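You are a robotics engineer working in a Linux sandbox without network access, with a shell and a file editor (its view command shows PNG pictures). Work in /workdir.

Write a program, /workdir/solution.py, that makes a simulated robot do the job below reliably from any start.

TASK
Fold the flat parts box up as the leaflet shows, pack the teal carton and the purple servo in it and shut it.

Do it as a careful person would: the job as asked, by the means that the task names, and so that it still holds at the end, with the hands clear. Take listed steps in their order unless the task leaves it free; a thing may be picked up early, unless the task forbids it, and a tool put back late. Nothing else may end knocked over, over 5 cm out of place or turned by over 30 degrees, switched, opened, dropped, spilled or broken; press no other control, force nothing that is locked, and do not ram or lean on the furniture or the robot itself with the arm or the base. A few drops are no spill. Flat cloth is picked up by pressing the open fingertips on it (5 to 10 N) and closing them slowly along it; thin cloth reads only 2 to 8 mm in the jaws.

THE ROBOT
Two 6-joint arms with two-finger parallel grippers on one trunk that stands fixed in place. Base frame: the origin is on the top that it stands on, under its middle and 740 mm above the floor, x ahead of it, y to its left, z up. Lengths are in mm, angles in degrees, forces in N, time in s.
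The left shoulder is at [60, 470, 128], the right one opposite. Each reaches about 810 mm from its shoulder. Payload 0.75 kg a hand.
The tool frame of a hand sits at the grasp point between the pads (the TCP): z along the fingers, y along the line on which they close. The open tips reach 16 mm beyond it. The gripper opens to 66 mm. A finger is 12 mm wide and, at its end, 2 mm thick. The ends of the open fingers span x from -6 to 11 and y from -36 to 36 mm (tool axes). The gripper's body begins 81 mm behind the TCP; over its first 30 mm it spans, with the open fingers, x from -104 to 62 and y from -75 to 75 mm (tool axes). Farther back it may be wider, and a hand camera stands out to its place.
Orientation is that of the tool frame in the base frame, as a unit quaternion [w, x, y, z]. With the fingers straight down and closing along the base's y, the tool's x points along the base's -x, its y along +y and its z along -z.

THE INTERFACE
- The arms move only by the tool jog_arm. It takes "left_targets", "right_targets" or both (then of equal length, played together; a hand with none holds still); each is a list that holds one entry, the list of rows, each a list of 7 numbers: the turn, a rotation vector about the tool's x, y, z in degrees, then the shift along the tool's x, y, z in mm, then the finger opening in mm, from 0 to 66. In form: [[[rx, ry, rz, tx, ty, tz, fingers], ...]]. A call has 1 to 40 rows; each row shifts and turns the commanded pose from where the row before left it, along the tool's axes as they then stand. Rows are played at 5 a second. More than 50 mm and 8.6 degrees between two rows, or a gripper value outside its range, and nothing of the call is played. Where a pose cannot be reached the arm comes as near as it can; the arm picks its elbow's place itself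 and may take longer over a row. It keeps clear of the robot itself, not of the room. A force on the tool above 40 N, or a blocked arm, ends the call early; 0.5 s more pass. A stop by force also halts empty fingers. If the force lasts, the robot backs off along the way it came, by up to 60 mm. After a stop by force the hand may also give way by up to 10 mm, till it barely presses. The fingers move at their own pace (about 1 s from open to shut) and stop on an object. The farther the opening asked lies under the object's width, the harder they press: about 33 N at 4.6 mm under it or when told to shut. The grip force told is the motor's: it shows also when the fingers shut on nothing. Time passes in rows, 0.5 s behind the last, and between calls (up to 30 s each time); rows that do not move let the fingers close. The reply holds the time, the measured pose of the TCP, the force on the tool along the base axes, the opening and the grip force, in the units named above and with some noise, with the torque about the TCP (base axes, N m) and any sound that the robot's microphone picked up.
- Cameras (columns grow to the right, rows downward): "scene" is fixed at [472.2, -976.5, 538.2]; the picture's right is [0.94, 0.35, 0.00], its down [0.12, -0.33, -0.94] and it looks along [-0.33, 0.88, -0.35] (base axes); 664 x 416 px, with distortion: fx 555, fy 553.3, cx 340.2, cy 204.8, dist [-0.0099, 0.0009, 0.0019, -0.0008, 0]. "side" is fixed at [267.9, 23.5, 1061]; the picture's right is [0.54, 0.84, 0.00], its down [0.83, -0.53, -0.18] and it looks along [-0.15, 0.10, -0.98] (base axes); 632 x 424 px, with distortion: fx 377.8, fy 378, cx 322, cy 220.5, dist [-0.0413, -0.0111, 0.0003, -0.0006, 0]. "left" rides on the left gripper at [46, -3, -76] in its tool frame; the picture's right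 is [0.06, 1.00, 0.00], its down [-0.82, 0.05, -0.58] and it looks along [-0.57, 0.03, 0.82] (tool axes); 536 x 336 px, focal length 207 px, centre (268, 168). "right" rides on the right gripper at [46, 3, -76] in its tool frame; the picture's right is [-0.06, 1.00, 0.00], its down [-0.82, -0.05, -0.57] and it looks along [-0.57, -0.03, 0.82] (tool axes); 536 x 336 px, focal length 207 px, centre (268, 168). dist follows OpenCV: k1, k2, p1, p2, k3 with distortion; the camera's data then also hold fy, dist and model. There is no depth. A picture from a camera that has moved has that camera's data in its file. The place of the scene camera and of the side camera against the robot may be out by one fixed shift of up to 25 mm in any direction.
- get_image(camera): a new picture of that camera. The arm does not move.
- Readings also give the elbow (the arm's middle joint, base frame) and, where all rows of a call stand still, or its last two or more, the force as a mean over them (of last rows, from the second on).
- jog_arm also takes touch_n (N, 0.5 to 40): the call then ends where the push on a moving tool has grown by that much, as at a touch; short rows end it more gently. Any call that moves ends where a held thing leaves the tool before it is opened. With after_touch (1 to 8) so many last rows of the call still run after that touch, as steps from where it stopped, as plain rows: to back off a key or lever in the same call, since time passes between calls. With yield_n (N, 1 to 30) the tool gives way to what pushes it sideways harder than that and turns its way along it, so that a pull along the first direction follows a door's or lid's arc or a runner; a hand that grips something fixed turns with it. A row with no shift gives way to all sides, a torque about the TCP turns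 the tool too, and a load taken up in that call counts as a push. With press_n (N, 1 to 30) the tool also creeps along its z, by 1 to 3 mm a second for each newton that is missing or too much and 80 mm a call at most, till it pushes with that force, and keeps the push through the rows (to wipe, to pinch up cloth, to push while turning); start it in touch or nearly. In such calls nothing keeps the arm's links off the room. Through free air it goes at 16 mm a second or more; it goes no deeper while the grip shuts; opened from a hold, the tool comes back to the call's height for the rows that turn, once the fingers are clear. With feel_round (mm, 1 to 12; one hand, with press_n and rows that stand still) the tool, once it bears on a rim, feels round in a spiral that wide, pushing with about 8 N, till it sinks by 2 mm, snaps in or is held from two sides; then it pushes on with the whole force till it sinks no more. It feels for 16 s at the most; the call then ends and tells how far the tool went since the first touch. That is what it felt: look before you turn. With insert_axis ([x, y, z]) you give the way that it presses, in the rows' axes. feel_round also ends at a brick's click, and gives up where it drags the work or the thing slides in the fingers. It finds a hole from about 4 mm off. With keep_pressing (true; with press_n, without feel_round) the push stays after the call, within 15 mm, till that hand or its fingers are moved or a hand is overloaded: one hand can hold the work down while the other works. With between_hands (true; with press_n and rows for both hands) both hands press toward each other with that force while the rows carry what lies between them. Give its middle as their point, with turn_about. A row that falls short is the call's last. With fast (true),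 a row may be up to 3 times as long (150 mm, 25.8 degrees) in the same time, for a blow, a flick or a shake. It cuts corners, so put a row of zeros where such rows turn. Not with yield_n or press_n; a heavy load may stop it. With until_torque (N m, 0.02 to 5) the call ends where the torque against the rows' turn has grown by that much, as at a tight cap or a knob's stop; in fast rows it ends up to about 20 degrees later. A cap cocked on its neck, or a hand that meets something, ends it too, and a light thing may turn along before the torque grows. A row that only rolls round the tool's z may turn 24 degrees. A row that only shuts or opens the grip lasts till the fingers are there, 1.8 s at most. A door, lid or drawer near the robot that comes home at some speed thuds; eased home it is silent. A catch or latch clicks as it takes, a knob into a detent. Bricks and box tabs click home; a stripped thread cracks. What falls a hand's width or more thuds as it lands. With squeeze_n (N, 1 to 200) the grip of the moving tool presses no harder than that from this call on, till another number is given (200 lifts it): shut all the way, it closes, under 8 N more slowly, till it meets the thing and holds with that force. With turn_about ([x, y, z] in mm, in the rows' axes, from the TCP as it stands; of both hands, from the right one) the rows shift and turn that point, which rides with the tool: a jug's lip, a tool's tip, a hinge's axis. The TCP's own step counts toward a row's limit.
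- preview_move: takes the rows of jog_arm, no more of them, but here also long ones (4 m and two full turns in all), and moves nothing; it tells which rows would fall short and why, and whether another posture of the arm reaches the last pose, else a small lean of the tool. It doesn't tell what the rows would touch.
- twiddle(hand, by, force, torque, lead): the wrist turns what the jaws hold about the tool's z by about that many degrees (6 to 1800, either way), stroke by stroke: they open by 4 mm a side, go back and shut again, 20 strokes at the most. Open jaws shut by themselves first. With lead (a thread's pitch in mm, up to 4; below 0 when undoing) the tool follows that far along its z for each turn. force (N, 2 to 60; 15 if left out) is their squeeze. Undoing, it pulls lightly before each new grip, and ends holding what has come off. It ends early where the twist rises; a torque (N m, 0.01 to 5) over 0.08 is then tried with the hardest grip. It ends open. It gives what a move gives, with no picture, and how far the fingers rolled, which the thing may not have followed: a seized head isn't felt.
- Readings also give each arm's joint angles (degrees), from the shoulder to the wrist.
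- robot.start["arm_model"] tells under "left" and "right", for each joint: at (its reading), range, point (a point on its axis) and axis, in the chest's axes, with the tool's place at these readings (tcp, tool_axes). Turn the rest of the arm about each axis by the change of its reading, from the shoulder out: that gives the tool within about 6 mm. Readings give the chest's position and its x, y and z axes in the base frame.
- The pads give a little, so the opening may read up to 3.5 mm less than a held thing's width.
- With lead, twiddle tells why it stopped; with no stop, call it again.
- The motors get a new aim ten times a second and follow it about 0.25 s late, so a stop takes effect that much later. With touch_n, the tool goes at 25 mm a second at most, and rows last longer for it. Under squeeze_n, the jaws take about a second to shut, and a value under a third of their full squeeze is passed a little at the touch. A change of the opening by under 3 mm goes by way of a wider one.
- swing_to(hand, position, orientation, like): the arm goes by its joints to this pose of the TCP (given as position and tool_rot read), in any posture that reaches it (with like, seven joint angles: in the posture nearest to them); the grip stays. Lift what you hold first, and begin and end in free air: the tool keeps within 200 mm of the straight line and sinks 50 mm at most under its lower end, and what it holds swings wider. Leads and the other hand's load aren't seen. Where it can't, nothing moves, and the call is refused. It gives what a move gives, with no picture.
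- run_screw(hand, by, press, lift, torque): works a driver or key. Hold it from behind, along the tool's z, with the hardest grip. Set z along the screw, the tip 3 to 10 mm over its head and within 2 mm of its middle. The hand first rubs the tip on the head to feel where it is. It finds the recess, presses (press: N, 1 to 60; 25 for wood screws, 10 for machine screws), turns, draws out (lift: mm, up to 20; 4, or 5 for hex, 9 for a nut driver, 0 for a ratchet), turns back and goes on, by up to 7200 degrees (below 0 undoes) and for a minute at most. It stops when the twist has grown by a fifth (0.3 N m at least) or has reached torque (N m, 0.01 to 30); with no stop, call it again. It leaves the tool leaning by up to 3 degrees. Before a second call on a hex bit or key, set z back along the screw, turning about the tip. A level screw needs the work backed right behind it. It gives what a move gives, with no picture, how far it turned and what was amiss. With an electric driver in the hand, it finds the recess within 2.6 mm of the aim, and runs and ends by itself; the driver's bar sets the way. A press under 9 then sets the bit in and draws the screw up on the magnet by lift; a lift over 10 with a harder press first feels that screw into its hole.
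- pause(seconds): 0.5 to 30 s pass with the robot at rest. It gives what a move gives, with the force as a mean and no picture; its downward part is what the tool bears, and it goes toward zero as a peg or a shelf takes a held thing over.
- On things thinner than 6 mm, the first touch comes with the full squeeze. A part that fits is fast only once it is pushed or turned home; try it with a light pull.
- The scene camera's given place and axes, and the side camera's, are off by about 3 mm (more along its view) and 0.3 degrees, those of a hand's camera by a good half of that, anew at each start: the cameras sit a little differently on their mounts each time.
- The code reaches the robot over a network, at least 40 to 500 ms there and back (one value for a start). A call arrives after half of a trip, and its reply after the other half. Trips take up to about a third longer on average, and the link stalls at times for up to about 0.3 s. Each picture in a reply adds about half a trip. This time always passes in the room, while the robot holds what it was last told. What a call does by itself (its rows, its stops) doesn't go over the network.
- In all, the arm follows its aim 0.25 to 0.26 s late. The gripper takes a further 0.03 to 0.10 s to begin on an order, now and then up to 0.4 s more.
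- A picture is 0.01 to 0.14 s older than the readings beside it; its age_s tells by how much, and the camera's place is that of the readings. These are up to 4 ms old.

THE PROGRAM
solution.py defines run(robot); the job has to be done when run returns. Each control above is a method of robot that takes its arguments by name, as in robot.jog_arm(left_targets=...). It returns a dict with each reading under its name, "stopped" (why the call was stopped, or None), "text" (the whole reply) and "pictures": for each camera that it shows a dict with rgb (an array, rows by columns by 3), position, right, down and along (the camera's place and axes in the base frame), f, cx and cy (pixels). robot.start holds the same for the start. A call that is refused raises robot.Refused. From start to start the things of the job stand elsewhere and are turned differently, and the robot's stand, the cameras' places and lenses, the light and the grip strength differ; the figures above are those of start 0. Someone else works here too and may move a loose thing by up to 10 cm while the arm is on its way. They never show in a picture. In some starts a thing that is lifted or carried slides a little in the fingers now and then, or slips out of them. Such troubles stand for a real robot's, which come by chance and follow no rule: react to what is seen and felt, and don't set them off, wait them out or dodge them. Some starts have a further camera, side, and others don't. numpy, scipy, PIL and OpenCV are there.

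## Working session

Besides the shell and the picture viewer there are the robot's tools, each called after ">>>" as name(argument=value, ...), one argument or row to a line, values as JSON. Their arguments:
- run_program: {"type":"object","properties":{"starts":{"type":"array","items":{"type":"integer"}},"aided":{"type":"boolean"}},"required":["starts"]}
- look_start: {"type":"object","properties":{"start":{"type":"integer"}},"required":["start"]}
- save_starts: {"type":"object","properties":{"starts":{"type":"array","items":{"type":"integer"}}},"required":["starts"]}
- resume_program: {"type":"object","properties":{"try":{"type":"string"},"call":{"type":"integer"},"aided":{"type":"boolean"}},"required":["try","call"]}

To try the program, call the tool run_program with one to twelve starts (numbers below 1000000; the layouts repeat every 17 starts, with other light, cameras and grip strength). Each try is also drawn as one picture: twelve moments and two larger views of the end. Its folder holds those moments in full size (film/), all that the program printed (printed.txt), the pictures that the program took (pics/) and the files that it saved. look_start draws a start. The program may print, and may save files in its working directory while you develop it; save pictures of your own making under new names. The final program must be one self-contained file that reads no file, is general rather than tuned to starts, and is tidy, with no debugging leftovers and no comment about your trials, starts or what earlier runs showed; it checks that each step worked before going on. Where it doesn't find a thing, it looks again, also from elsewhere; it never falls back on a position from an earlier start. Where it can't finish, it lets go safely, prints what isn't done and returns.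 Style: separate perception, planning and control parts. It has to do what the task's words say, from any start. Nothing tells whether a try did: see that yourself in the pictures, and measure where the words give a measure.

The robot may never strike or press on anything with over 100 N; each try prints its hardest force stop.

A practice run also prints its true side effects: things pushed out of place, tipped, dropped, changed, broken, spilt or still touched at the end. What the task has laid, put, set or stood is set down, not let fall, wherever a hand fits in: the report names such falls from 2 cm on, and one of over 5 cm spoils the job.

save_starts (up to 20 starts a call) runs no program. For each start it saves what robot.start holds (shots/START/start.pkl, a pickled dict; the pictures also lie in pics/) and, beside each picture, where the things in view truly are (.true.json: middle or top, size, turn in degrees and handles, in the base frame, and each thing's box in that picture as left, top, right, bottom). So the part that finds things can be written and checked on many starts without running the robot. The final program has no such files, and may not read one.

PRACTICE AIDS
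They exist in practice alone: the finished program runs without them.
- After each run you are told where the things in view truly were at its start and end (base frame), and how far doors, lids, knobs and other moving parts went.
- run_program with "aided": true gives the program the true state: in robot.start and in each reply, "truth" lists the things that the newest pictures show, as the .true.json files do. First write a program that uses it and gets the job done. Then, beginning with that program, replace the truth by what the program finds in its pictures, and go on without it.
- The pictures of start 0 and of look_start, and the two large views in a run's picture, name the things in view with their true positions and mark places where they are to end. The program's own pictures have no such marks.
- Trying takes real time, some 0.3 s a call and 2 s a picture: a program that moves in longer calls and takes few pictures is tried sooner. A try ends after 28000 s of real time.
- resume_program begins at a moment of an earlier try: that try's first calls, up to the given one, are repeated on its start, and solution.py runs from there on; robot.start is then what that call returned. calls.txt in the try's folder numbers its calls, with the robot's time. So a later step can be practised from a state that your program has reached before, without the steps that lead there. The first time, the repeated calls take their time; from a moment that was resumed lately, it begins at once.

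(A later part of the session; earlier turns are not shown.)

```bash
cd /workdir && cat > solution.py <<'E'
import os, time, sys
import numpy as np
from scipy.spatial.transform import Rotation as Rot

def pose(r, h):
    w,x,y,z = r[h+'_tool_rot']
    return np.array(r[h+'_position']), Rot.from_quat([x,y,z,w]).as_matrix()

def rows_to(p,R,p1,R1,g,step=30,astep=7):
    rv = Rot.from_matrix(R.T@R1).as_rotvec(degrees=True)
    n = int(max(1,np.ceil(np.linalg.norm(p1-p)/step),np.ceil(np.linalg.norm(rv)/astep)))
    rows=[]; Rc=R.copy()
    for i in range(n):
        rows.append([*(rv/n),*(Rc.T@((p1-p)/n)),g])
        Rc=Rc@Rot.from_rotvec(rv/n,degrees=True).as_matrix()
    return [[float(v) for v in r] for r in rows]

def run(robot):
    print(os.getcwd(), os.listdir('.'))
    print([m for m in dir(robot) if not m.startswith('_')])
    r=robot.start
    t=time.time()
    for i in range(3):
        r=robot.jog_arm(right_targets=[[[0,0,0,0,0,0,66]]])
        print(r['time'],r['right_position'],r['right_tool_rot'],list(r['pictures']),time.time()-t)
    print(r['text']); print(r.keys())
    p,R=pose(r,'right')
    D=np.diag([-1.,1,-1])
    rows=rows_to(p,R,np.array([150,-200,150.]),D,66)
    print(robot.preview_move(right_targets=[rows])['text'])
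    r=robot.jog_arm(right_targets=[rows]); print(r['text'],time.time()-t)
    for i in range(2):
        r=robot.jog_arm(right_targets=[[[0,0,0,0,0,0,66]]])
        print(r['time'],r['right_position'],r['right_tool_rot'],list(r['pictures']),time.time()-t)
    r=robot.get_image(camera='right'); print(r['text'],r.keys(),time.time()-t); print(r.get('truth'))
    r=robot.get_image(camera='side'); print(time.time()-t)
    p,R=pose(r,'right')
    r=robot.jog_arm(right_targets=[rows_to(p,R,np.array([150,-200,80.]),D,0)]); print(r['text'],time.time()-t)
    r=robot.get_image(camera='right')
    p,R=pose(r,'right')
    r=robot.jog_arm(right_targets=[rows_to(p,R,np.array([150,-200,-10.]),D,0,step=5)],touch_n=4); print(r['text'],time.time()-t)
    r=robot.get_image(camera='right')
    r=robot.get_image(camera='scene')
    r=robot.jog_arm(right_targets=[[[0,0,0,0,0,1,0]]*4]); print(r['text'],time.time()-t)
    r=robot.jog_arm(right_targets=[[[0,0,0,0,5,0,0]]*10]); print(r['text'],time.time()-t)
    r=robot.get_image(camera='side'); print(r['truth'])
    r=robot.jog_arm(right_targets=[[[0,0,0,0,0,-30,0]]*4]); print(r['text'],time.time()-t)
    r=robot.get_image(camera='side')
E
```

```text
(no output)
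```

>>> run_program(
  starts=[4],
  aided=true,
)

```text
start 4: the program crashed; ended at 7 s after 9 calls; force stops 0; side effects: none; picture: runs/002_start4/film.png
truly, at the start (base frame, mm): flat parts box middle [182.0, -202.0, 2.0], turned -176.0 degrees; teal carton middle [59.0, 181.0, 8.0], turned -84.0 degrees; flat parts box inside top [182.0, -204.0, 3.0], turned -176.0 degrees; purple servo middle [138.0, 244.0, 10.0], turned -82.0 degrees; flat parts box left front ear middle [294.0, -86.0, 2.0], turned to -0.0 degrees (shut 90.0, open 0.0); red t-shirt middle [337.0, 247.0, 40.0]; flat parts box inner wall middle [169.0, -27.0, 2.0], turned to -0.0 degrees (shut 90.0, open 0.0); box leaflet middle [470.0, -198.0, 133.0], turned -81.0 degrees; flat parts box wall top middle [172.0, -59.0, 2.0], turned to -0.0 degrees (shut 90.0, open 0.0); white basket middle [325.0, 265.0, 30.0], turned -90.0 degrees; flat parts box front wall middle [174.0, -91.0, 2.0], turned to -0.0 degrees (shut 90.0, open 0.0); flat parts box left side middle [303.0, -193.0, 2.0], turned to 0.0 degrees (shut 90.0, open 0.0); flat parts box left back ear middle [310.0, -300.0, 2.0], turned to 0.0 degrees (shut 90.0, open 0.0); flat parts box back wall middle [191.0, -312.0, 2.0], turned to -0.0 degrees (shut 90.0, open 0.0); flat parts box left lid wing middle [308.0, -413.0, 2.0], turned to 0.0 degrees (shut 90.0, open 0.0); flat parts box lid middle [198.0, -418.0, 2.0], turned to 0.0 degrees (shut 90.0, open 0.0)
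truly, at the end (base frame, mm): flat parts box middle [182.0, -202.0, 2.0], turned -176.0 degrees; teal carton middle [59.0, 181.0, 8.0], turned -84.0 degrees; flat parts box inside top [182.0, -204.0, 3.0], turned -176.0 degrees; purple servo middle [138.0, 244.0, 10.0], turned -82.0 degrees; flat parts box right side middle [62.0, -211.0, 2.0], turned to -0.0 degrees (shut 90.0, open 0.0); flat parts box front wall middle [174.0, -91.0, 2.0], turned to -0.0 degrees (shut 90.0, open 0.0); flat parts box right front ear middle [54.0, -104.0, 2.0], turned to -0.0 degrees (shut 90.0, open 0.0); flat parts box back wall middle [191.0, -312.0, 2.0], turned to -0.0 degrees (shut 90.0, open 0.0); flat parts box wall top middle [172.0, -59.0, 2.0], turned to -0.0 degrees (shut 90.0, open 0.0); flat parts box right back ear middle [70.0, -318.0, 2.0], turned to 0.0 degrees (shut 90.0, open 0.0); flat parts box left side middle [303.0, -193.0, 2.0], turned to 0.0 degrees (shut 90.0, open 0.0); flat parts box inner wall middle [169.0, -27.0, 2.0], turned to -0.0 degrees (shut 90.0, open 0.0); flat parts box left front ear middle [294.0, -86.0, 2.0], turned to -0.0 degrees (shut 90.0, open 0.0); flat parts box left back ear middle [310.0, -300.0, 2.0], turned to 0.0 degrees (shut 90.0, open 0.0); red t-shirt middle [337.0, 247.0, 40.0]; flat parts box lid middle [198.0, -418.0, 2.0], turned to 0.0 degrees (shut 90.0, open 0.0)
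truly, parts that move: flat parts box left front ear turns from 90 (shut) to 0 (open) degrees: -0 at the start, -0 to -0 on the way, -0 at the end; flat parts box inner wall turns from 90 (shut) to 0 (open) degrees: -0 at the start, -0 to -0 on the way, -0 at the end; flat parts box wall top turns from 90 (shut) to 0 (open) degrees: -0 at the start, -0 to -0 on the way, -0 at the end; flat parts box front wall turns from 90 (shut) to 0 (open) degrees: -0 at the start, -0 to -0 on the way, -0 at the end; flat parts box left side turns from 90 (shut) to 0 (open) degrees: 0 at the start, 0 to 0 on the way, 0 at the end; flat parts box left back ear turns from 90 (shut) to 0 (open) degrees: 0 at the start, 0 to 0 on the way, 0 at the end; flat parts box back wall turns from 90 (shut) to 0 (open) degrees: -0 at the start, -0 to -0 on the way, -0 at the end; flat parts box left lid wing turns from 90 (shut) to 0 (open) degrees: 0 at the start, 0 to 0 on the way, 0 at the end
, 0.0]}, {'name': 'flat parts box right front ear', 'centre': [54.0, -104.0, 2.0], 'handles': [[57.0, -81.0, 2.0]], 'moves': 'turns', 'axis': [1.0, 0.07, 0.0], 'pivot': [56.0, -133.0, 2.0], 'now': -0.0, 'shut_open': [90.0, 0.0]}, {'name': 'flat parts box back wall', 'centre': [191.0, -312.0, 2.0], 'moves': 'turns', 'axis': [-1.0, -0.07, 0.0], 'pivot': [188.0, -283.0, 2.0], 'now': -0.0, 'shut_open': [90.0, 0.0]}, {'name': 'flat parts box wall top', 'centre': [172.0, -59.0, 2.0], 'moves': 'turns', 'axis': [1.0, 0.07, 0.0], 'pivot': [172.0, -63.0, 2.0], 'now': -0.0, 'shut_open': [90.0, 0.0]}, {'name': 'flat parts box right back ear', 'centre': [70.0, -318.0, 2.0], 'handles': [[76.0, -340.0, 2.0]], 'moves': 'turns', 'axis': [-1.0, -0.07, 0.0], 'pivot': [67.0, -289.0, 2.0], 'now': 0.0, 'shut_open': [90.0, 0.0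]}, {'name': 'flat parts box left side', 'centre': [303.0, -193.0, 2.0], 'moves': 'turns', 'axis': [0.07, -1.0, 0.0], 'pivot': [274.0, -195.0, 2.0], 'now': 0.0, 'shut_open': [90.0, 0.0]}, {'name': 'flat parts box inner wall', 'centre': [169.0, -27.0, 2.0], 'handles': [[168.0, -7.0, 2.0]], 'moves': 'turns', 'axis': [1.0, 0.07, 0.0], 'pivot': [171.0, -56.0, 2.0], 'now': -0.0, 'shut_open': [90.0, 0.0]}, {'name': 'flat parts box left front ear', 'centre': [294.0, -86.0, 2.0], 'handles': [[281.0, -64.0, 2.0]], 'moves': 'turns', 'axis': [1.0, 0.07, 0.0], 'pivot': [297.0, -115.0, 2.0], 'now': -0.0, 'shut_open': [90.0, 0.0]}, {'name': 'flat parts box left back ear', 'centre': [310.0, -300.0, 2.0], 'handles': [[301.0, -324.0, 2.0]], 'moves': 'turns', 'axis': [-1.0, -0.07, 0.0], 'pivot': [309.0, -271.0, 2.0], 'now': 0.0, 'shut_open': [90.0, 0.0]}, {'name': 'red t-shirt', 'centre': [337.0, 247.0, 40.0], 'corners': [[224.0, 276.0, 7.0], [378.0, 161.0, 66.0], [430.0, 209.0, 50.0], [328.0, 370.0, 7.0]], 'top_z': 109.0}, {'name': 'flat parts box lid', 'centre': [198.0, -418.0, 2.0], 'moves': 'turns', 'axis': [-1.0, -0.07, 0.0], 'pivot': [193.0, -341.0, 2.0], 'now': 0.0, 'shut_open': [90.0, 0.0]}]
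10.954360485076904
Traceback (most recent call last):
  File "solution.py", line 37, in run
    p,R=pose(r,'right')
        ~~~~^^^^^^^^^^^
  File "solution.py", line 6, in pose
    w,x,y,z = r[h+'_tool_rot']
              ~^^^^^^^^^^^^^^^
KeyError: 'right_tool_rot'
```

```bash
cd /workdir && ls -R runs | head -50; cut -c1-400 runs/002_start4/printed.txt; cat runs/002_start4/calls.txt | cut -c1-300
```

```text
runs:
002_start4

runs/002_start4:
calls.txt
film
film.png
pics
printed.txt
solution.py

runs/002_start4/film:
00_0s.png
01_0s.png
02_0s.png
03_6s.png
04_6s.png
05_6s.png
06_6s.png
07_6s.png
08_6s.png
09_7s.png
10_7s.png
11_7s.png

runs/002_start4/pics:
000_left.json
000_left.png
000_right.json
000_right.png
000_scene.json
000_scene.png
000_side.json
000_side.png
009_right.json
009_right.png
010_side.json
010_side.png
/workdir/runs/002_start4 ['.link', 'solution.py', 'printed.txt', 'pics']
['Refused', 'start']
0.8 [270.1, -229.1, 325.5] [-0.004, -0.001, 1.0, -0.006] [] 1.2040345668792725
1.7 [270.1, -229.1, 325.5] [-0.004, -0.001, 1.0, -0.006] [] 2.2765650749206543
2.5 [270.1, -229.1, 325.5] [-0.004, -0.001, 1.0, -0.006] [] 3.34421443939209
time: 2.5
left_position: [352.4, 27.2, 205.2]
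left_tool_rot: [-0.003, 0.002, 1.0, 0.007]
left_ft_force: [1.3, -2.6, 0.7]
left_mean force: [1.68, -2.03, 1.44]
left_wrist_torque: [0.15, 0.22, -0.07]
left_gripper_width: 66.1
left_gripper_force: 0.1
left_joint angles: [56.6, 44.4, 0.0, 25.3, 0.0, 111.2, 56.4]
left_elbow: [198.5, 259.3, 300.9]
right_position: [270.1, -229.1, 325.5]
right_tool_rot: [-0.004, -0.001, 1.0, -0.006]
right_ft_force: [0.9, 0.4, 1.2]
right_mean force: [1.23, 0.71, 0.86]
right_wrist_torque: [0.07, 0.05, 0.04]
right_gripper_width: 66.0
right_gripper_force: 0.1
right_joint angles: [49.0, -4.2, 0.0, 76.0, -0.1, 109.1, 48.8]
right_elbow: [85.3, -442.4, 431.0]
right joints allow a turn about the tool's z of: [120.0, -220.0]
chest position: [-0.0, 0.1, 128.1]
chest axes: [[1.0, 0.0, 0.0], [0.0, 1.0, 0.0], [0.0, 0.0, 1.0]]
dict_keys(['stopped', 'text', 'time', 'left_position', 'left_tool_rot', 'left_ft_force', 'left_mean force', 'left_wrist_torque', 'left_gripper_width', 'left_gripper_force', 'left_joint angles', 'left_elbow', 'right_position', 'right_tool_rot', 'right_ft_force', 'right_mean force', 'right_wrist_torque', 'right_gripper_width', 'right_gripper_force', 'right_joint angles', 'right_elbow', "right joints
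every row is in reach
time: 4.8
left_position: [352.4, 27.1, 205.2]
left_tool_rot: [-0.003, 0.002, 1.0, 0.007]
left_ft_force: [1.0, -1.9, 1.8]
left_wrist_torque: [0.14, 0.21, -0.04]
left_gripper_width: 66.1
left_gripper_force: 0.1
left_joint angles: [56.6, 44.4, 0.0, 25.3, -0.1, 111.2, 56.4]
left_elbow: [198.5, 259.3, 300.9]
right_position: [150.3, -197.9, 152.7]
right_tool_rot: [0.002, 0.0, 1.0, 0.0]
right_ft_force: [1.6, 5.5, 3.4]
right_wrist_torque: [-0.25, 0.14, -0.01]
right_gripper_width: 66.0
right_gripper_force: 0.1
right_joint angles: [71.8, -11.7, 0.0, 117.4, -0.2, 74.2, 71.7]
right_elbow: [58.6, -472.9, 433.2]
right joints allow a turn about the tool's z of: [100.0, -240.0]
chest position: [-0.0, 0.1, 128.1]
chest axes: [[1.0, 0.0, 0.0], [0.0, 1.0, 0.0], [0.0, 0.0, 1.0]] 6.2042858600616455
5.6 [149.9, -198.1, 151.9] [0.003, 0.0, 1.0, 0.001] [] 7.118371963500977
6.4 [149.9, -198.2, 151.8] [0.003, 0.0, 1.0, 0.001] [] 8.56784725189209
taken dict_keys(['stopped', 'text', 'taken', 'truth', 'pictures']) 9.53929352760315
[{'name': 'flat parts box', 'centre': [182.0, -202.0, 2.0], 'size': [183.0, 163.0, 3.0], 'yaw': -176.0, 'tilt': 0, 'foot_top_z': [0.0, 3.0]}, {'name': 'teal carton', 'centre': [59.0, 181.0, 8.0], 'size': [82.0, 52.0, 16.0], 'yaw': -84.0, 'tilt': 0, 'foot_top_z': [0.0, 16.0]}, {'name': 'flat parts box inside', 'top': [182.0, -204.0, 3.0], 'size': [156.0, 126.0], 'yaw': -176.0}, {'name': 'purple ser
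10.954360485076904
Traceback (most recent call last):
  File "solution.py", line 37, in run
    p,R=pose(r,'right')
        ~~~~^^^^^^^^^^^
  File "solution.py", line 6, in pose
    w,x,y,z = r[h+'_tool_rot']
              ~^^^^^^^^^^^^^^^
KeyError: 'right_tool_rot'
1 0.8 s jog_arm
2 1.7 s jog_arm
3 2.5 s jog_arm
4 2.5 s preview_move
5 4.8 s jog_arm
6 5.6 s jog_arm
7 6.4 s jog_arm
8 6.5 s get_image
9 6.6 s get_image
```

View /workdir/runs/002_start4/film.png

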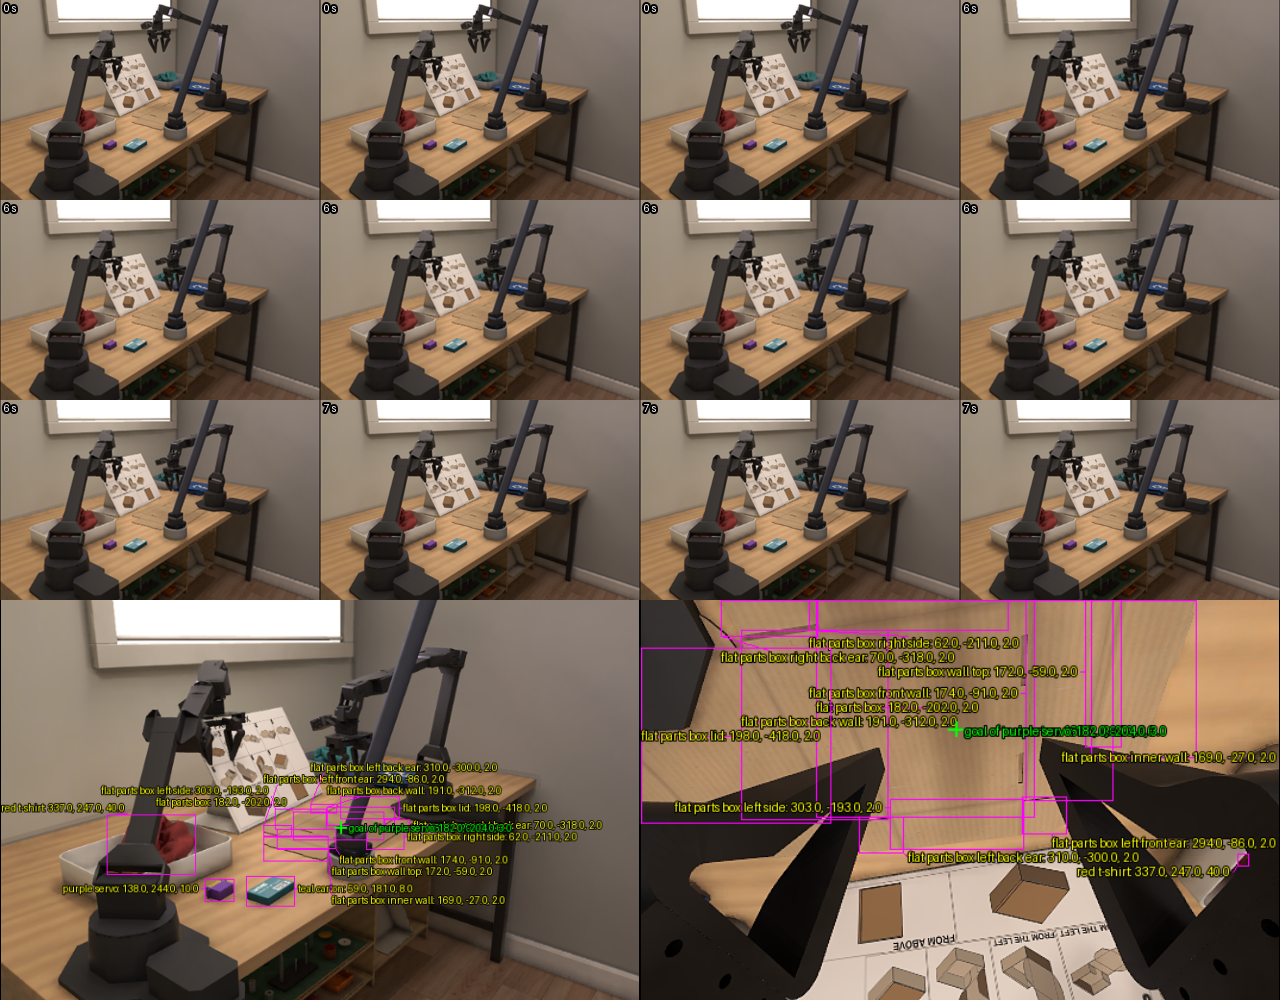

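```bash
cd /workdir && python3 - <<'E'
import json,numpy as np,collections
acc=collections.defaultdict(list)
for i in range(17):
    d={}
    for c in ['side','scene','left','right']:
        for t in json.load(open(f'shots/{i}/pics/000_{c}.true.json'))['things']: d[t['name']]=t
    b=d['flat parts box']; c=np.array(b['centre'][:2])
    far=d.get('flat parts box lid flap') or d.get('flat parts box lid') or d.get('flat parts box back wall')
    if 'flat parts box inner wall' in d:
        Y=np.array(far['pivot'][:2])-np.array(d['flat parts box inner wall']['pivot'][:2])
    else: Y=np.array(far['pivot'][:2])-c
    Y/=np.linalg.norm(Y); X=np.array([Y[1],-Y[0]])
    for n,t in d.items():
        if n.startswith('flat'):
            for k in ['centre','pivot','top']:
                if k in t: p=np.array(t[k][:2])-c; acc[n,k].append([p@X,p@Y])
            for h in t.get('handles',[]): p=np.array(h[:2])-c; acc[n,'handle'].append([p@X,p@Y])
for k in sorted(acc): print(k,len(acc[k]),np.mean(acc[k],0).round(1),np.std(acc[k],0).round(1))
E
cat shots/0/pics/000_side.json; df -h /workdir
```

```text
{"position": [267.9, 23.5, 1061.0], "right": [0.5364, 0.844, 0.0], "down": [0.8297, -0.5273, -0.1831], "along": [-0.1545, 0.0982, -0.9831], "f": 377.8, "cx": 322.0, "cy": 220.5, "fy": 378.0, "dist": [-0.0413, -0.0111, 0.0003, -0.0006, 0], "model": "radial", "age_s": 0.061}Filesystem      Size  Used Avail Use% Mounted on
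/dev/vda        252G  1.5G   80G   2% /Traceback (most recent call last):
  File "<stdin>", line 10, in <module>
TypeError: 'NoneType' object is not subscriptable
```

```bash
cd /workdir && python3 - <<'E'
import json,numpy as np,collections
acc=collections.defaultdict(list)
for i in range(17):
    d={}
    for c in ['side','scene','left','right']:
        for t in json.load(open(f'shots/{i}/pics/000_{c}.true.json'))['things']: d[t['name']]=t
    b=d['flat parts box']; c=np.array(b['centre'][:2])
    a=np.radians(b['yaw']); X=np.array([np.cos(a),np.sin(a)]); Y=np.array([-X[1],X[0]])
    for n,t in d.items():
        if n.startswith('flat'):
            for k in ['centre','pivot','top']:
                if k in t: p=np.array(t[k][:2])-c; acc[n,k].append([p@X,p@Y])
            for h in t.get('handles',[]): p=np.array(h[:2])-c; acc[n,'handle'].append([p@X,p@Y])
for k in sorted(acc): print(k,len(acc[k]),np.mean(acc[k],0).round(1),np.std(acc[k],0).round(1))
E
```

```text
('flat parts box', 'centre') 17 [0. 0.] [0. 0.]
('flat parts box back wall', 'centre') 13 [ -0.2 110.5] [0.9 0.3]
('flat parts box back wall', 'pivot') 13 [-0.1 81.4] [0.8 0.3]
('flat parts box front wall', 'centre') 14 [ 1.000e-01 -1.109e+02] [0.7 0.5]
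('flat parts box front wall', 'pivot') 14 [  0.1 -81.5] [0.4 0.5]
('flat parts box inner wall', 'centre') 13 [ 1.000e-01 -1.753e+02] [1.  0.4]
('flat parts box inner wall', 'handle') 13 [   0.  -195.7] [1.1 0.6]
('flat parts box inner wall', 'pivot') 13 [  -0.  -146.6] [0.8 0.5]
('flat parts box inside', 'top') 17 [0.  1.5] [0.4 0.5]
('flat parts box left back ear', 'centre') 13 [-120.5  107.6] [0.6 1. ]
('flat parts box left back ear', 'handle') 13 [-109.1  130.1] [0.8 0.8]
('flat parts box left back ear', 'pivot') 13 [-121.2   78.2] [0.6 0.9]
('flat parts box left front ear', 'centre') 14 [-120.5 -107.6] [0.6 0.9]
('flat parts box left front ear', 'handle') 14 [-109.2 -130.3] [0.7 0.9]
('flat parts box left front ear', 'pivot') 14 [-121.3  -78.2] [0.7 0.9]
('flat parts box left lid wing', 'centre') 12 [-109.2  219.8] [1.2 0.8]
('flat parts box left lid wing', 'handle') 12 [-128.8  233.8] [1.2 1.2]
('flat parts box left lid wing', 'pivot') 12 [-86.8 216.4] [1.1 0.7]
('flat parts box left side', 'centre') 13 [-120.7   -0. ] [0.4 0.9]
('flat parts box left side', 'pivot') 13 [-91.5   0. ] [0.5 0.9]
('flat parts box lid', 'centre') 7 [ -0.7 216.1] [1.3 0.3]
('flat parts box lid', 'pivot') 7 [ -0.7 139.4] [0.9 0.3]
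('flat parts box lid flap', 'centre') 2 [ -2.8 316.6] [0.4 0. ]
('flat parts box lid flap', 'handle') 2 [ -2.6 334.4] [0.4 0.1]
('flat parts box lid flap', 'pivot') 2 [ -2.5 292.1] [0.  0.5]
('flat parts box right back ear', 'centre') 5 [119.8 108.1] [0.2 0.4]
('flat parts box right back ear', 'handle') 5 [115.6 130.8] [0.4 0.6]
('flat parts box right back ear', 'pivot') 5 [120.7  78.6] [0.4 0.6]
('flat parts box right front ear', 'centre') 9 [ 120.5 -107.7] [0.5 0.4]
('flat parts box right front ear', 'handle') 9 [ 116.6 -130. ] [0.6 0.6]
('flat parts box right front ear', 'pivot') 9 [121.3 -78. ] [0.5 0.4]
('flat parts box right lid wing', 'centre') 4 [107.7 220.4] [0.4 0.2]
('flat parts box right lid wing', 'handle') 4 [127.4 234.7] [0.5 0.6]
('flat parts box right lid wing', 'pivot') 4 [ 85.5 216.6] [0.8 0.4]
('flat parts box right side', 'centre') 7 [ 1.204e+02 -1.000e-01] [0.2 0.4]
('flat parts box right side', 'pivot') 7 [91.3 -0.1] [0.3 0.4]
('flat parts box wall top', 'centre') 13 [   0.  -143.2] [0.9 0.4]
('flat parts box wall top', 'pivot') 13 [  -0.  -139.8] [0.9 0.5]
```

```bash
mkdir -p /workdir/dev && cd /workdir && cat > dev/dl.py <<'E'
"""development helpers"""
import os, time, sys, pickle
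import numpy as np
from scipy.spatial.transform import Rotation as Rot
np.set_printoptions(precision=1, suppress=True, linewidth=200)
DOWN=np.diag([-1.,1,-1])
def unit(v): v=np.asarray(v,float); return v/np.linalg.norm(v)
def rot(axis,deg): return Rot.from_rotvec(unit(axis)*deg,degrees=True).as_matrix()
def frame(z,y=None,x=None):
    z=unit(z)
    if y is not None:
        y=np.asarray(y,float); y=unit(y-z*(y@z)); return np.column_stack([np.cross(y,z),y,z])
    x=np.asarray(x,float); x=unit(x-z*(x@z)); return np.column_stack([x,np.cross(z,x),z])
def pose(r,h):
    w,x,y,z=r[h+'_tool_rot']
    return np.array(r[h+'_position'],float), Rot.from_quat([x,y,z,w]).as_matrix()
def rv(R): return Rot.from_matrix(R).as_rotvec(degrees=True)
class Dev:
    def __init__(s,robot):
        s.robot=robot; s.r=robot.start; s.log=[]; s.t0=time.time(); s.truth={}
        if 'left_position' not in s.r:
            s.r=robot.pause(seconds=0.5)
        s.cmd={h:pose(s.r,h) for h in('left','right')}
        s.g={h:(66 if s.r[h+'_gripper_width']>64 else 0 if s.r[h+'_gripper_force']>3 or s.r[h+'_gripper_width']<1.5 else s.r[h+'_gripper_width']) for h in('left','right')}
        s.note(robot.start); s.n=0
    def note(s,r):
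        for t in r.get('truth') or []: s.truth[t['name'].replace('flat parts box','').strip() or 'box']=t
    def pose(s,h): return pose(s.r,h)
    def sync(s,h): s.cmd[h]=s.pose(h)
    def seg(s,p,R,p1,R1,g,n):
        v=rv(R.T@R1); rows=[]; Rc=R.copy()
        for i in range(n):
            rows.append([float(a) for a in [*(v/n),*(Rc.T@((p1-p)/n)),g]])
            Rc=Rc@Rot.from_rotvec(v/n,degrees=True).as_matrix()
        return rows
    def go(s,step=30,astep=7,tag='',**kw):
        """left=[(p,R,g),...] waypoints; None keeps"""
        ways={h:kw.pop(h) for h in('left','right') if h in kw}
        rows={h:[] for h in ways}; cur={h:(*s.cmd[h],s.g[h]) for h in ways}
        for i in range(max(map(len,ways.values()))):
            nxt={}; n=1
            for h,w in ways.items():
                t=w[i] if i<len(w) else (None,None,None)
                t=tuple(t)+(None,)*(3-len(t))
                nxt[h]=tuple(c if a is None else (np.asarray(a,float) if k<2 else a) for k,(a,c) in enumerate(zip(t,cur[h])))
                n=max(n,int(np.ceil(np.linalg.norm(nxt[h][0]-cur[h][0])/step-1e-6)),int(np.ceil(np.linalg.norm(rv(cur[h][1].T@nxt[h][1]))/astep-1e-6)))
            for h in ways:
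                rows[h]+=s.seg(cur[h][0],cur[h][1],*nxt[h],n)
            cur=nxt
        N=len(next(iter(rows.values())))
        for k in range(0,N,40):
            s.r=s.robot.jog_arm(**{h+'_targets':[rows[h][k:k+40]] for h in rows},**kw)
            if s.r['stopped']: break
        for h in ways:
            s.cmd[h]=cur[h][:2]; s.g[h]=cur[h][2]
        s.show(tag,ways)
        if s.r['stopped'] or 'press_n' in kw or 'yield_n' in kw:
            for h in ways: s.sync(h)
        return s.r
    def show(s,tag,hands=('left','right')):
        r=s.r
        extra=[l for l in r['text'].split('\n') if not l.startswith(('time','left_','right_','chest','left joints','right joints'))]
        for h in hands:
            p,R=s.pose(h)
            print(f"[{r['time']:.1f}|{time.time()-s.t0:.0f}] {tag} {h} p{p} dp{p-s.cmd[h][0]} dr{rv(R@s.cmd[h][1].T)} F{np.array(r[h+'_ft_force'])} g{r[h+'_gripper_width']}/{r[h+'_gripper_force']} q{np.array(r[h+'_joint angles'])[[0,1,3,4,5,6]].round().astype(int)}", r['stopped'] or '', extra or '',flush=True)
    def pic(s,*cams,tag=''):
        seen={}
        for c in cams:
            r=s.robot.get_image(camera=c); s.note(r)
            for t in r.get('truth') or []: seen[t['name'].replace('flat parts box','').strip() or 'box']=t
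            s.n+=1
            pickle.dump(dict(cam=c,pic=r['pictures'][c],truth=r.get('truth'),r={k:v for k,v in s.r.items() if k not in('pictures','text')},tag=tag),open(f'shot{s.n:03d}_{c}.pkl','wb'))
        b=seen.get('box')
        print('   PIC',s.n,tag,b and (b['centre'],b['yaw'],b.get('tilt')),{k:t['now'] for k,t in seen.items() if 'now' in t and abs(t['now'])>0.5},flush=True)
        return r
    def box(s):
        b=s.truth['box']; B=rot([0,0,1],b['yaw']); c=np.array([*b['centre'][:2],0.])
        return (lambda x,y,z: c+B@np.array([x,y,z],float)),B
E
cat > solution.py <<'E'
import sys; sys.path.insert(0,'/workdir/dev')
from dl import *
def run(robot):
    d=Dev(robot)
    P,B=d.box()
    d.go(right=[(P(0,0,150),DOWN,66)]); d.pic('right')
    d.go(right=[(P(0,0,80),DOWN,33)]); d.pic('right')
    d.go(right=[(P(0,0,40),DOWN,0)]); d.go(right=[(None,None,0)]*2); d.pic('right','scene')
    d.go(right=[(P(0,0,0),DOWN,0)],step=5,touch_n=4,tag='touch'); d.pic('right')
    d.go(right=[(None,None,0)]*3,tag='rest')
    for i in range(4):
        d.go(right=[(d.cmd['right'][0]+[0,0,-2],),(None,),(None,)],tag='down2')
    d.pic('right')
    d.go(right=[(d.cmd['right'][0]+[0,50,0],),(None,),(None,)],step=6,tag='drag'); d.pic('right')
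    d.go(right=[(d.cmd['right'][0]+[0,50,0],),(None,),(None,)],step=6,tag='drag'); d.pic('right')
    d.go(right=[(d.cmd['right'][0]+[0,0,100],None,66)],tag='up'); d.pic('right','side')
E
```

```text
(no output)
```

>>> run_program(
  starts=[4],
  aided=true,
)

```text
start 4: the program ran to its end; ended at 20 s after 23 calls; force stops 1, the hardest at 40 N; side effects: none; picture: runs/003_start4/film.png
truly, at the start (base frame, mm): flat parts box middle [182.0, -202.0, 2.0], turned -176.0 degrees; teal carton middle [59.0, 181.0, 8.0], turned -84.0 degrees; flat parts box inside top [182.0, -204.0, 3.0], turned -176.0 degrees; purple servo middle [138.0, 244.0, 10.0], turned -82.0 degrees; flat parts box left front ear middle [294.0, -86.0, 2.0], turned to -0.0 degrees (shut 90.0, open 0.0); red t-shirt middle [337.0, 247.0, 40.0]; flat parts box inner wall middle [169.0, -27.0, 2.0], turned to -0.0 degrees (shut 90.0, open 0.0); box leaflet middle [470.0, -198.0, 133.0], turned -81.0 degrees; flat parts box wall top middle [172.0, -59.0, 2.0], turned to -0.0 degrees (shut 90.0, open 0.0); white basket middle [325.0, 265.0, 30.0], turned -90.0 degrees; flat parts box front wall middle [174.0, -91.0, 2.0], turned to -0.0 degrees (shut 90.0, open 0.0); flat parts box left side middle [303.0, -193.0, 2.0], turned to 0.0 degrees (shut 90.0, open 0.0); flat parts box left back ear middle [310.0, -300.0, 2.0], turned to 0.0 degrees (shut 90.0, open 0.0); flat parts box back wall middle [191.0, -312.0, 2.0], turned to -0.0 degrees (shut 90.0, open 0.0); flat parts box left lid wing middle [308.0, -413.0, 2.0], turned to 0.0 degrees (shut 90.0, open 0.0); flat parts box lid middle [198.0, -418.0, 2.0], turned to 0.0 degrees (shut 90.0, open 0.0)
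truly, at the end (base frame, mm): flat parts box middle [185.0, -182.0, 2.0], turned -176.0 degrees; teal carton middle [59.0, 181.0, 8.0], turned -84.0 degrees; flat parts box inside top [185.0, -184.0, 3.0], turned -176.0 degrees; purple servo middle [138.0, 244.0, 10.0], turned -82.0 degrees; flat parts box front wall middle [177.0, -72.0, 2.0], turned to 0.0 degrees (shut 90.0, open 0.0); flat parts box wall top middle [175.0, -39.0, 2.0], turned to -0.0 degrees (shut 90.0, open 0.0); flat parts box right side middle [65.0, -191.0, 2.0], turned to 0.1 degrees (shut 90.0, open 0.0); flat parts box left side middle [306.0, -174.0, 2.0], turned to 0.1 degrees (shut 90.0, open 0.0); flat parts box inner wall middle [173.0, -7.0, 2.0], turned to -0.0 degrees (shut 90.0, open 0.0); flat parts box right front ear middle [57.0, -83.0, 2.0], turned to 0.0 degrees (shut 90.0, open 0.0); flat parts box left front ear middle [298.0, -66.0, 2.0], turned to 0.0 degrees (shut 90.0, open 0.0); flat parts box back wall middle [193.0, -293.0, 2.0], turned to -0.0 degrees (shut 90.0, open 0.0); flat parts box right back ear middle [73.0, -298.0, 2.0], turned to 0.1 degrees (shut 90.0, open 0.0); flat parts box left back ear middle [313.0, -281.0, 2.0], turned to 0.2 degrees (shut 90.0, open 0.0); red t-shirt middle [337.0, 247.0, 40.0]; flat parts box lid middle [201.0, -398.0, 2.0], turned to 0.0 degrees (shut 90.0, open 0.0)
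truly, parts that move: flat parts box left front ear turns from 90 (shut) to 0 (open) degrees: -0 at the start, -0 to -0 on the way, 0 at the end; flat parts box inner wall turns from 90 (shut) to 0 (open) degrees: -0 at the start, -0 to -0 on the way, -0 at the end; flat parts box wall top turns from 90 (shut) to 0 (open) degrees: -0 at the start, -0 to -0 on the way, -0 at the end; flat parts box front wall turns from 90 (shut) to 0 (open) degrees: -0 at the start, -0 to -0 on the way, 0 at the end; flat parts box left side turns from 90 (shut) to 0 (open) degrees: 0 at the start, 0 to 0.1 on the way, 0.1 at the end; flat parts box left back ear turns from 90 (shut) to 0 (open) degrees: 0 at the start, 0 to 0.2 on the way, 0.2 at the end; flat parts box back wall turns from 90 (shut) to 0 (open) degrees: -0 at the start, -0 to -0 on the way, -0 at the end; flat parts box left lid wing turns from 90 (shut) to 0 (open) degrees: 0 at the start, 0 to 0 on the way, 0 at the end
2] F[1.7 1.2 5.4] g0.0/20.9 q[ 66   0 129   0  51  66]  
[5.5|8]  right p[ 182.8 -201.3   43. ] dp[0.8 0.7 3. ] dr[ 0.5 -0.5 -0.2] F[1.7 1.2 5.3] g0.0/21.4 q[ 66   0 129   0  51  66]  
   PIC 4  ([182.0, -202.0, 2.0], -176.0, 0) {}
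[7.9|14] touch right p[ 183.6 -199.6   18.2] dp[ 1.6  2.4 18.2] dr[ 0.7 -0.5 -0.2] F[ 0.7  1.3 -1.3] g0.0/21.4 q[ 66   3 130   0  46  66] stopped in row 7 (right hand): the force on the tool changed by as much as was asked; the commanded pose now lies on the row's line, as far along as the tool got ["stopped in row 7 (right hand): the force on the tool changed by as much as was asked; the commanded pose now lies on the row's line, as far along as the tool got"]
   PIC 5  ([182.0, -202.0, 2.0], -176.0, 0) {}
[9.3|18] rest right p[ 182.7 -201.8   18.3] dp[-0.9 -2.2  0.1] dr[-0.7  0.1  0.3] F[-1.4 -1.2 -0.7] g0.0/21.1 q[ 66   3 130   0  46  66]  
[10.5|19] down2 right p[ 182.7 -201.8   18.3] dp[-0.9 -2.2  2.1] dr[-0.8  0.1  0.3] F[-1.1 -1.   3.9] g0.0/21.8 q[ 66   3 130   0  46  66]  
[11.7|22] down2 right p[ 182.7 -201.7   18.2] dp[-0.9 -2.1  4. ] dr[-0.7  0.1  0.6] F[-3.7 -5.6 12. ] g0.0/21.6 q[ 66   3 130   0  46  66]  
[13.0|25] down2 right p[ 183. -201.   18.] dp[-0.6 -1.4  5.8] dr[-0.5  0.1  0.6] F[-2.7 -6.2 21.5] g0.0/21.1 q[ 66   3 130   0  46  66]  
[14.2|27] down2 right p[ 183.1 -200.8   18. ] dp[-0.5 -1.2  7.8] dr[-0.3 -0.   0.7] F[-2.3 -6.5 25. ] g0.0/21.3 q[ 66   3 130   0  46  66]  
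   PIC 6  ([182.0, -202.0, 2.0], -176.0, 0) {}
[15.7|31] drag right p[ 185.3 -192.8   18.5] dp[  1.7 -43.2   8.3] dr[-0.1 -0.   0.7] F[ 1.4  3.6 -0.9] g0.1/0.0 q[ 66   4 129   0  46  65] stopped in row 4 (right hand): the force on the tool passed its limit at 40 N (the readings are from after the stop); the commanded pose is now the measured one ['stops so far: 1, the hardest at 40 N', 'stopped in row 4 (right hand): the force on the tool passed its limit at 40 N (the readings are from after the stop); the commanded pose is now the measured one']
   PIC 7  ([184.0, -199.0, 2.0], -176.0, 0) {}
[18.6|38] drag right p[ 186.2 -146.1   18. ] dp[ 0.9 -3.3 -0.5] dr[-0.1 -0.1 -0.1] F[ -2.8 -10.3   3.9] g0.3/1.3 q[ 69  11 119   0  49  69]  ['stops so far: 1, the hardest at 40 N']
   PIC 8  ([185.0, -182.0, 2.0], -176.0, 0) {}
[20.1|41] up right p[ 184.5 -147.5  108.6] dp[-0.8 -4.7 -9.9] dr[-1.4  0.3 -0.1] F[-0.4 -1.2 -8.4] g65.6/0.1 q[ 69   2 111   0  68  69]  ['stops so far: 1, the hardest at 40 N']
   PIC 10  ([185.0, -182.0, 2.0], -176.0, 0) {}
```

```bash
cd /workdir && cat > dev/mont.py <<'E'
import sys,glob,cv2,numpy as np,os
run=sorted(glob.glob('/workdir/runs/*'))[-1] if sys.argv[1]=='last' else glob.glob('/workdir/runs/%03d_*'%int(sys.argv[1]))[0]
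fs=sorted(f for f in glob.glob(run+'/pics/*.png') if not os.path.basename(f).startswith('000'))
sel=sys.argv[2] if len(sys.argv)>2 else ':'
if sel.isalpha(): fs=[f for f in fs if sel in os.path.basename(f)]; sel=sys.argv[4] if len(sys.argv)>4 else ':'
fs=eval('fs[%s]'%sel) if ':' in sel else [fs[int(i)] for i in sel.split(',')]
cols=int(sys.argv[3]) if len(sys.argv)>3 else 3
W=1800//cols if cols>1 else 1400; H=int(W*.64)
ims=[]
for f in fs:
    a=cv2.resize(cv2.imread(f),(W,H),interpolation=cv2.INTER_CUBIC); cv2.putText(a,os.path.basename(f)[:-4],(5,20),0,.6,(0,255,255),2); ims.append(a)
while len(ims)%cols: ims.append(ims[0]*0)
cv2.imwrite('/workdir/tmp/m.png',np.vstack([np.hstack(ims[i:i+cols]) for i in range(0,len(ims),cols)]))
print(run,len(fs))
E
python3 dev/mont.py last; head -8 runs/003_start4/printed.txt
```

```text
/workdir/runs/003_start4 10
[2.0|2]  right p[ 182.3 -202.9  151.2] dp[ 0.3 -0.9  1.2] dr[-0.2  0.  -0.1] F[3.7 5.9 3.7] g66.0/0.1 q[ 65 -10 116   0  74  66]  
   PIC 1  ([182.0, -202.0, 2.0], -176.0, 0) {}
[3.5|5]  right p[ 182.1 -201.2   84.6] dp[0.1 0.8 4.6] dr[ 0.5 -0.3 -0.2] F[-0.3  2.3  5.2] g32.7/0.1 q[ 66  -5 125   0  60  66]  
   PIC 2  ([182.0, -202.0, 2.0], -176.0, 0) {}
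[4.6|7]  right p[ 183.2 -201.1   44. ] dp[1.2 0.9 4. ] dr[ 0.5 -0.5 -0.2] F[1.7 1.2 5.4] g0.0/20.9 q[ 66   0 129   0  51  66]  
[5.5|8]  right p[ 182.8 -201.3   43. ] dp[0.8 0.7 3. ] dr[ 0.5 -0.5 -0.2] F[1.7 1.2 5.3] g0.0/21.4 q[ 66   0 129   0  51  66]  
   PIC 4  ([182.0, -202.0, 2.0], -176.0, 0) {}
[7.9|14] touch right p[ 183.6 -199.6   18.2] dp[ 1.6  2.4 18.2] dr[ 0.7 -0.5 -0.2] F[ 0.7  1.3 -1.3] g0.0/21.4 q[ 66   3 130   0  46  66] stopped in row 7 (right hand): the force on the tool changed by as much as was asked; the commanded pose now lies on the row's line, as far along as the tool got ["stopped in row 7 (right hand): the force on the tool changed by as much as was asked; the commanded pose now lies on the row's line, as far along as the tool got"]
```

View /workdir/tmp/m.png

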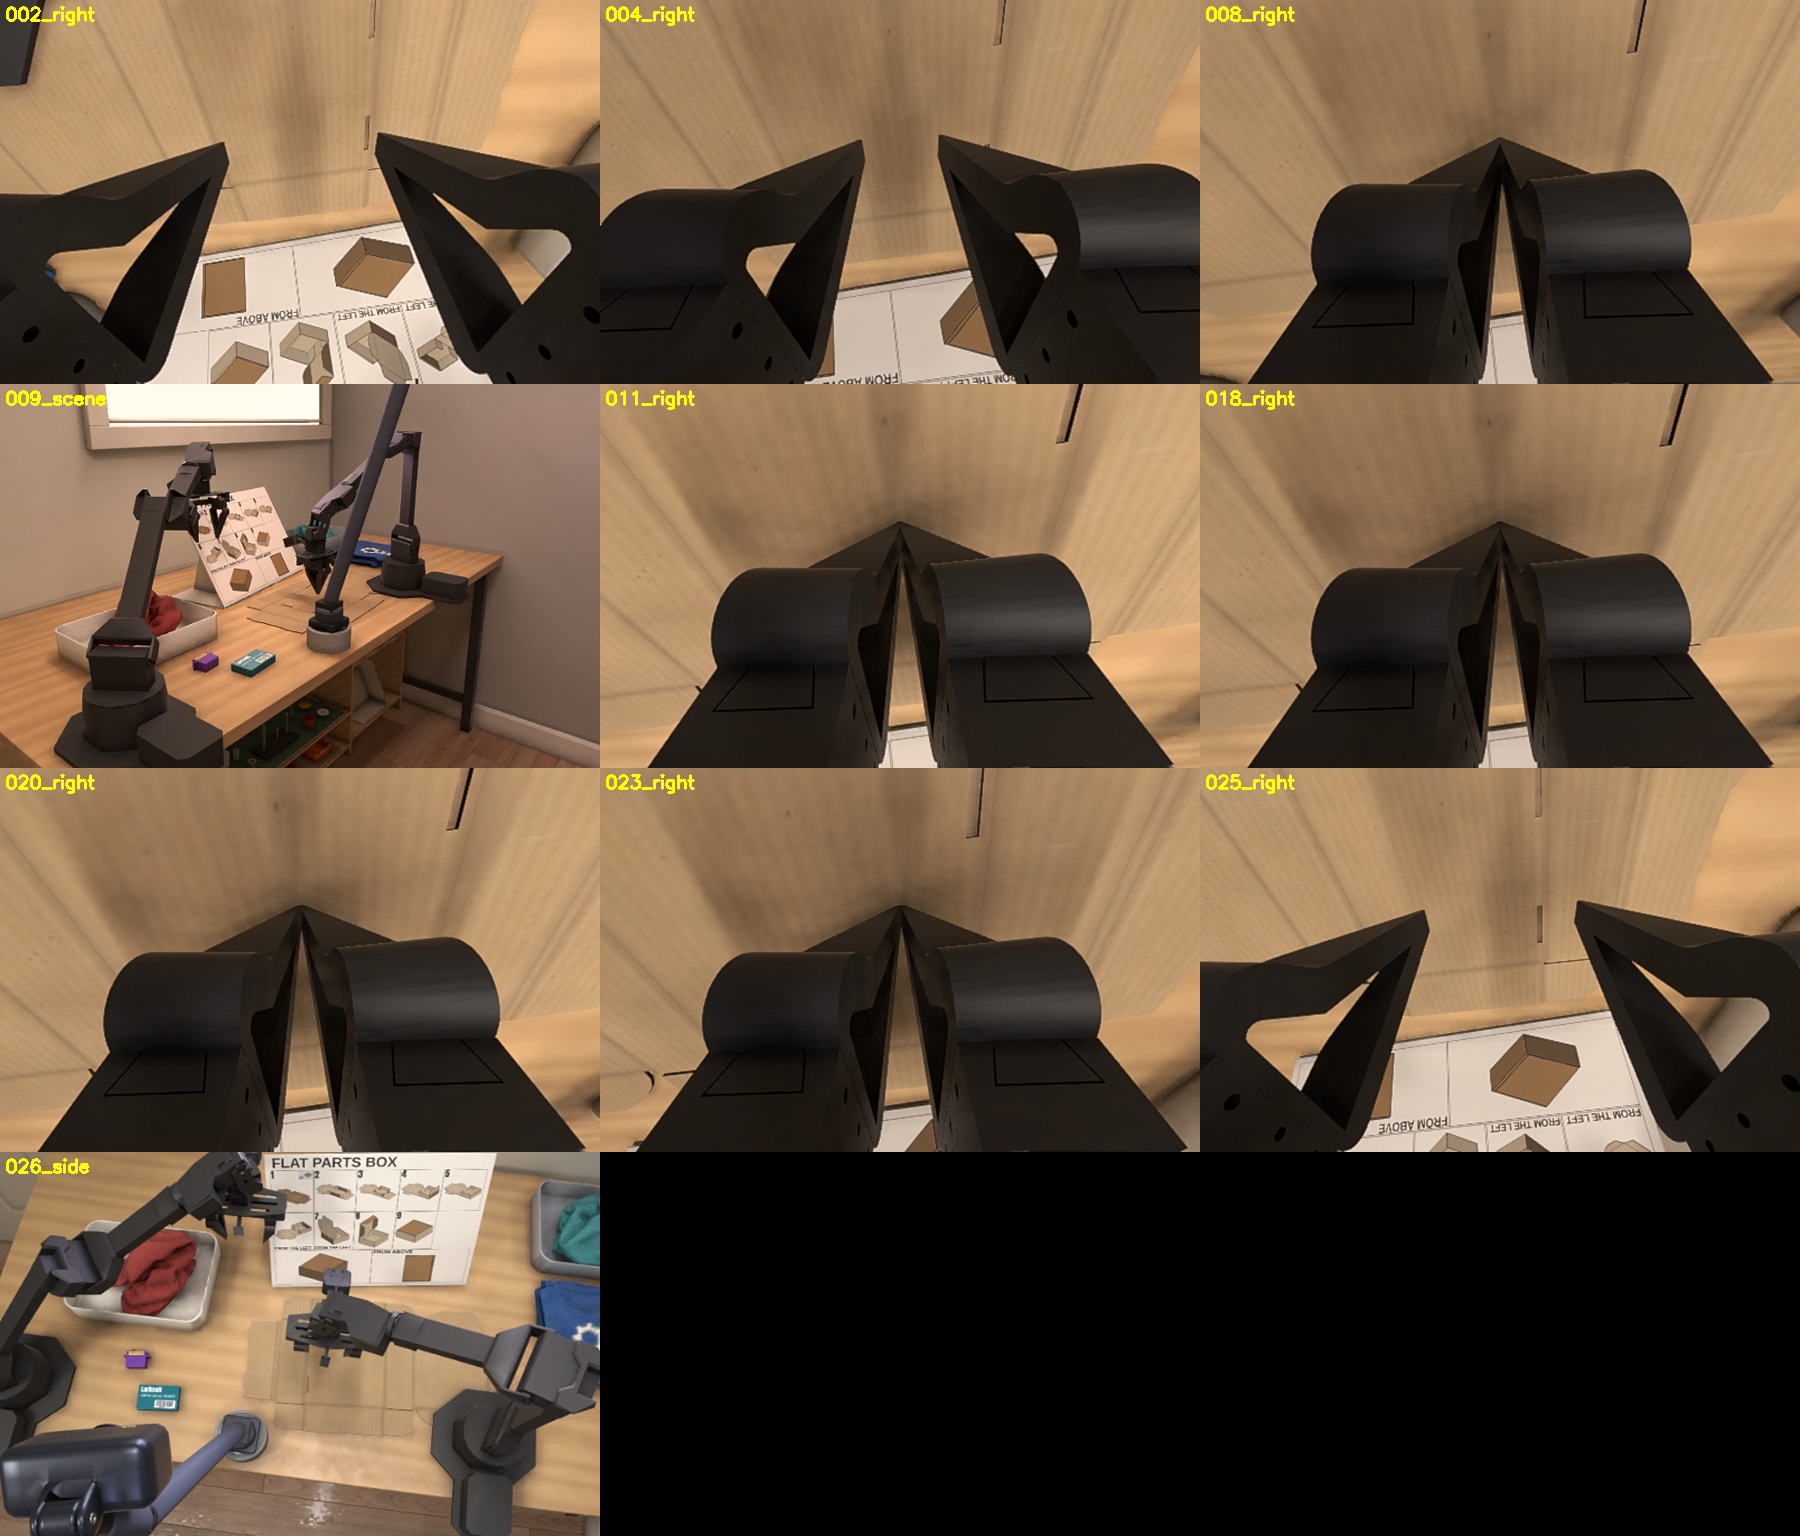

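```bash
cd /workdir && sed -i "s/r\['stopped'\] or '', extra or ''/(r['stopped'] or '')[:110], [e for e in extra if not e.startswith(('stopped in','stops so far'))] or ''/" dev/dl.py && cat > solution.py <<'E'
import sys; sys.path.insert(0,'/workdir/dev')
from dl import *
def run(robot):
    d=Dev(robot)
    P,B=d.box()
    # gripper portraits
    d.go(right=[([250,-120,200],DOWN,66)], left=[([250,200,260],DOWN,66)])
    d.go(left=[([250,60,200],frame([0,-1,-.55],x=[0,0,-1]),66)]); d.pic('left')
    d.go(right=[(None,rot([0,0,1],45)@DOWN,66)]); d.pic('left')
    d.go(right=[(None,rot([0,0,1],90)@DOWN,66)]); d.pic('left')
    d.go(right=[(None,None,0)]*5); d.pic('left')
    d.go(right=[(None,DOWN,0)]); d.pic('left')
    d.go(left=[([250,150,260],frame([0,-.2,-1],x=[0,1,0]),66)])
    # leaflet
    for y,z in((-100,150),(-230,150),(-360,150)):
        d.go(right=[([400,y,z+20],frame([1,0,-.45],x=[0,0,1])@np.eye(3) if 0 else frame([.45,0,-1],x=[-1,0,0]),66)]); d.pic('right')
    d.go(right=[([250,-150,170],DOWN,66)])
E
```

```text
(no output)
```

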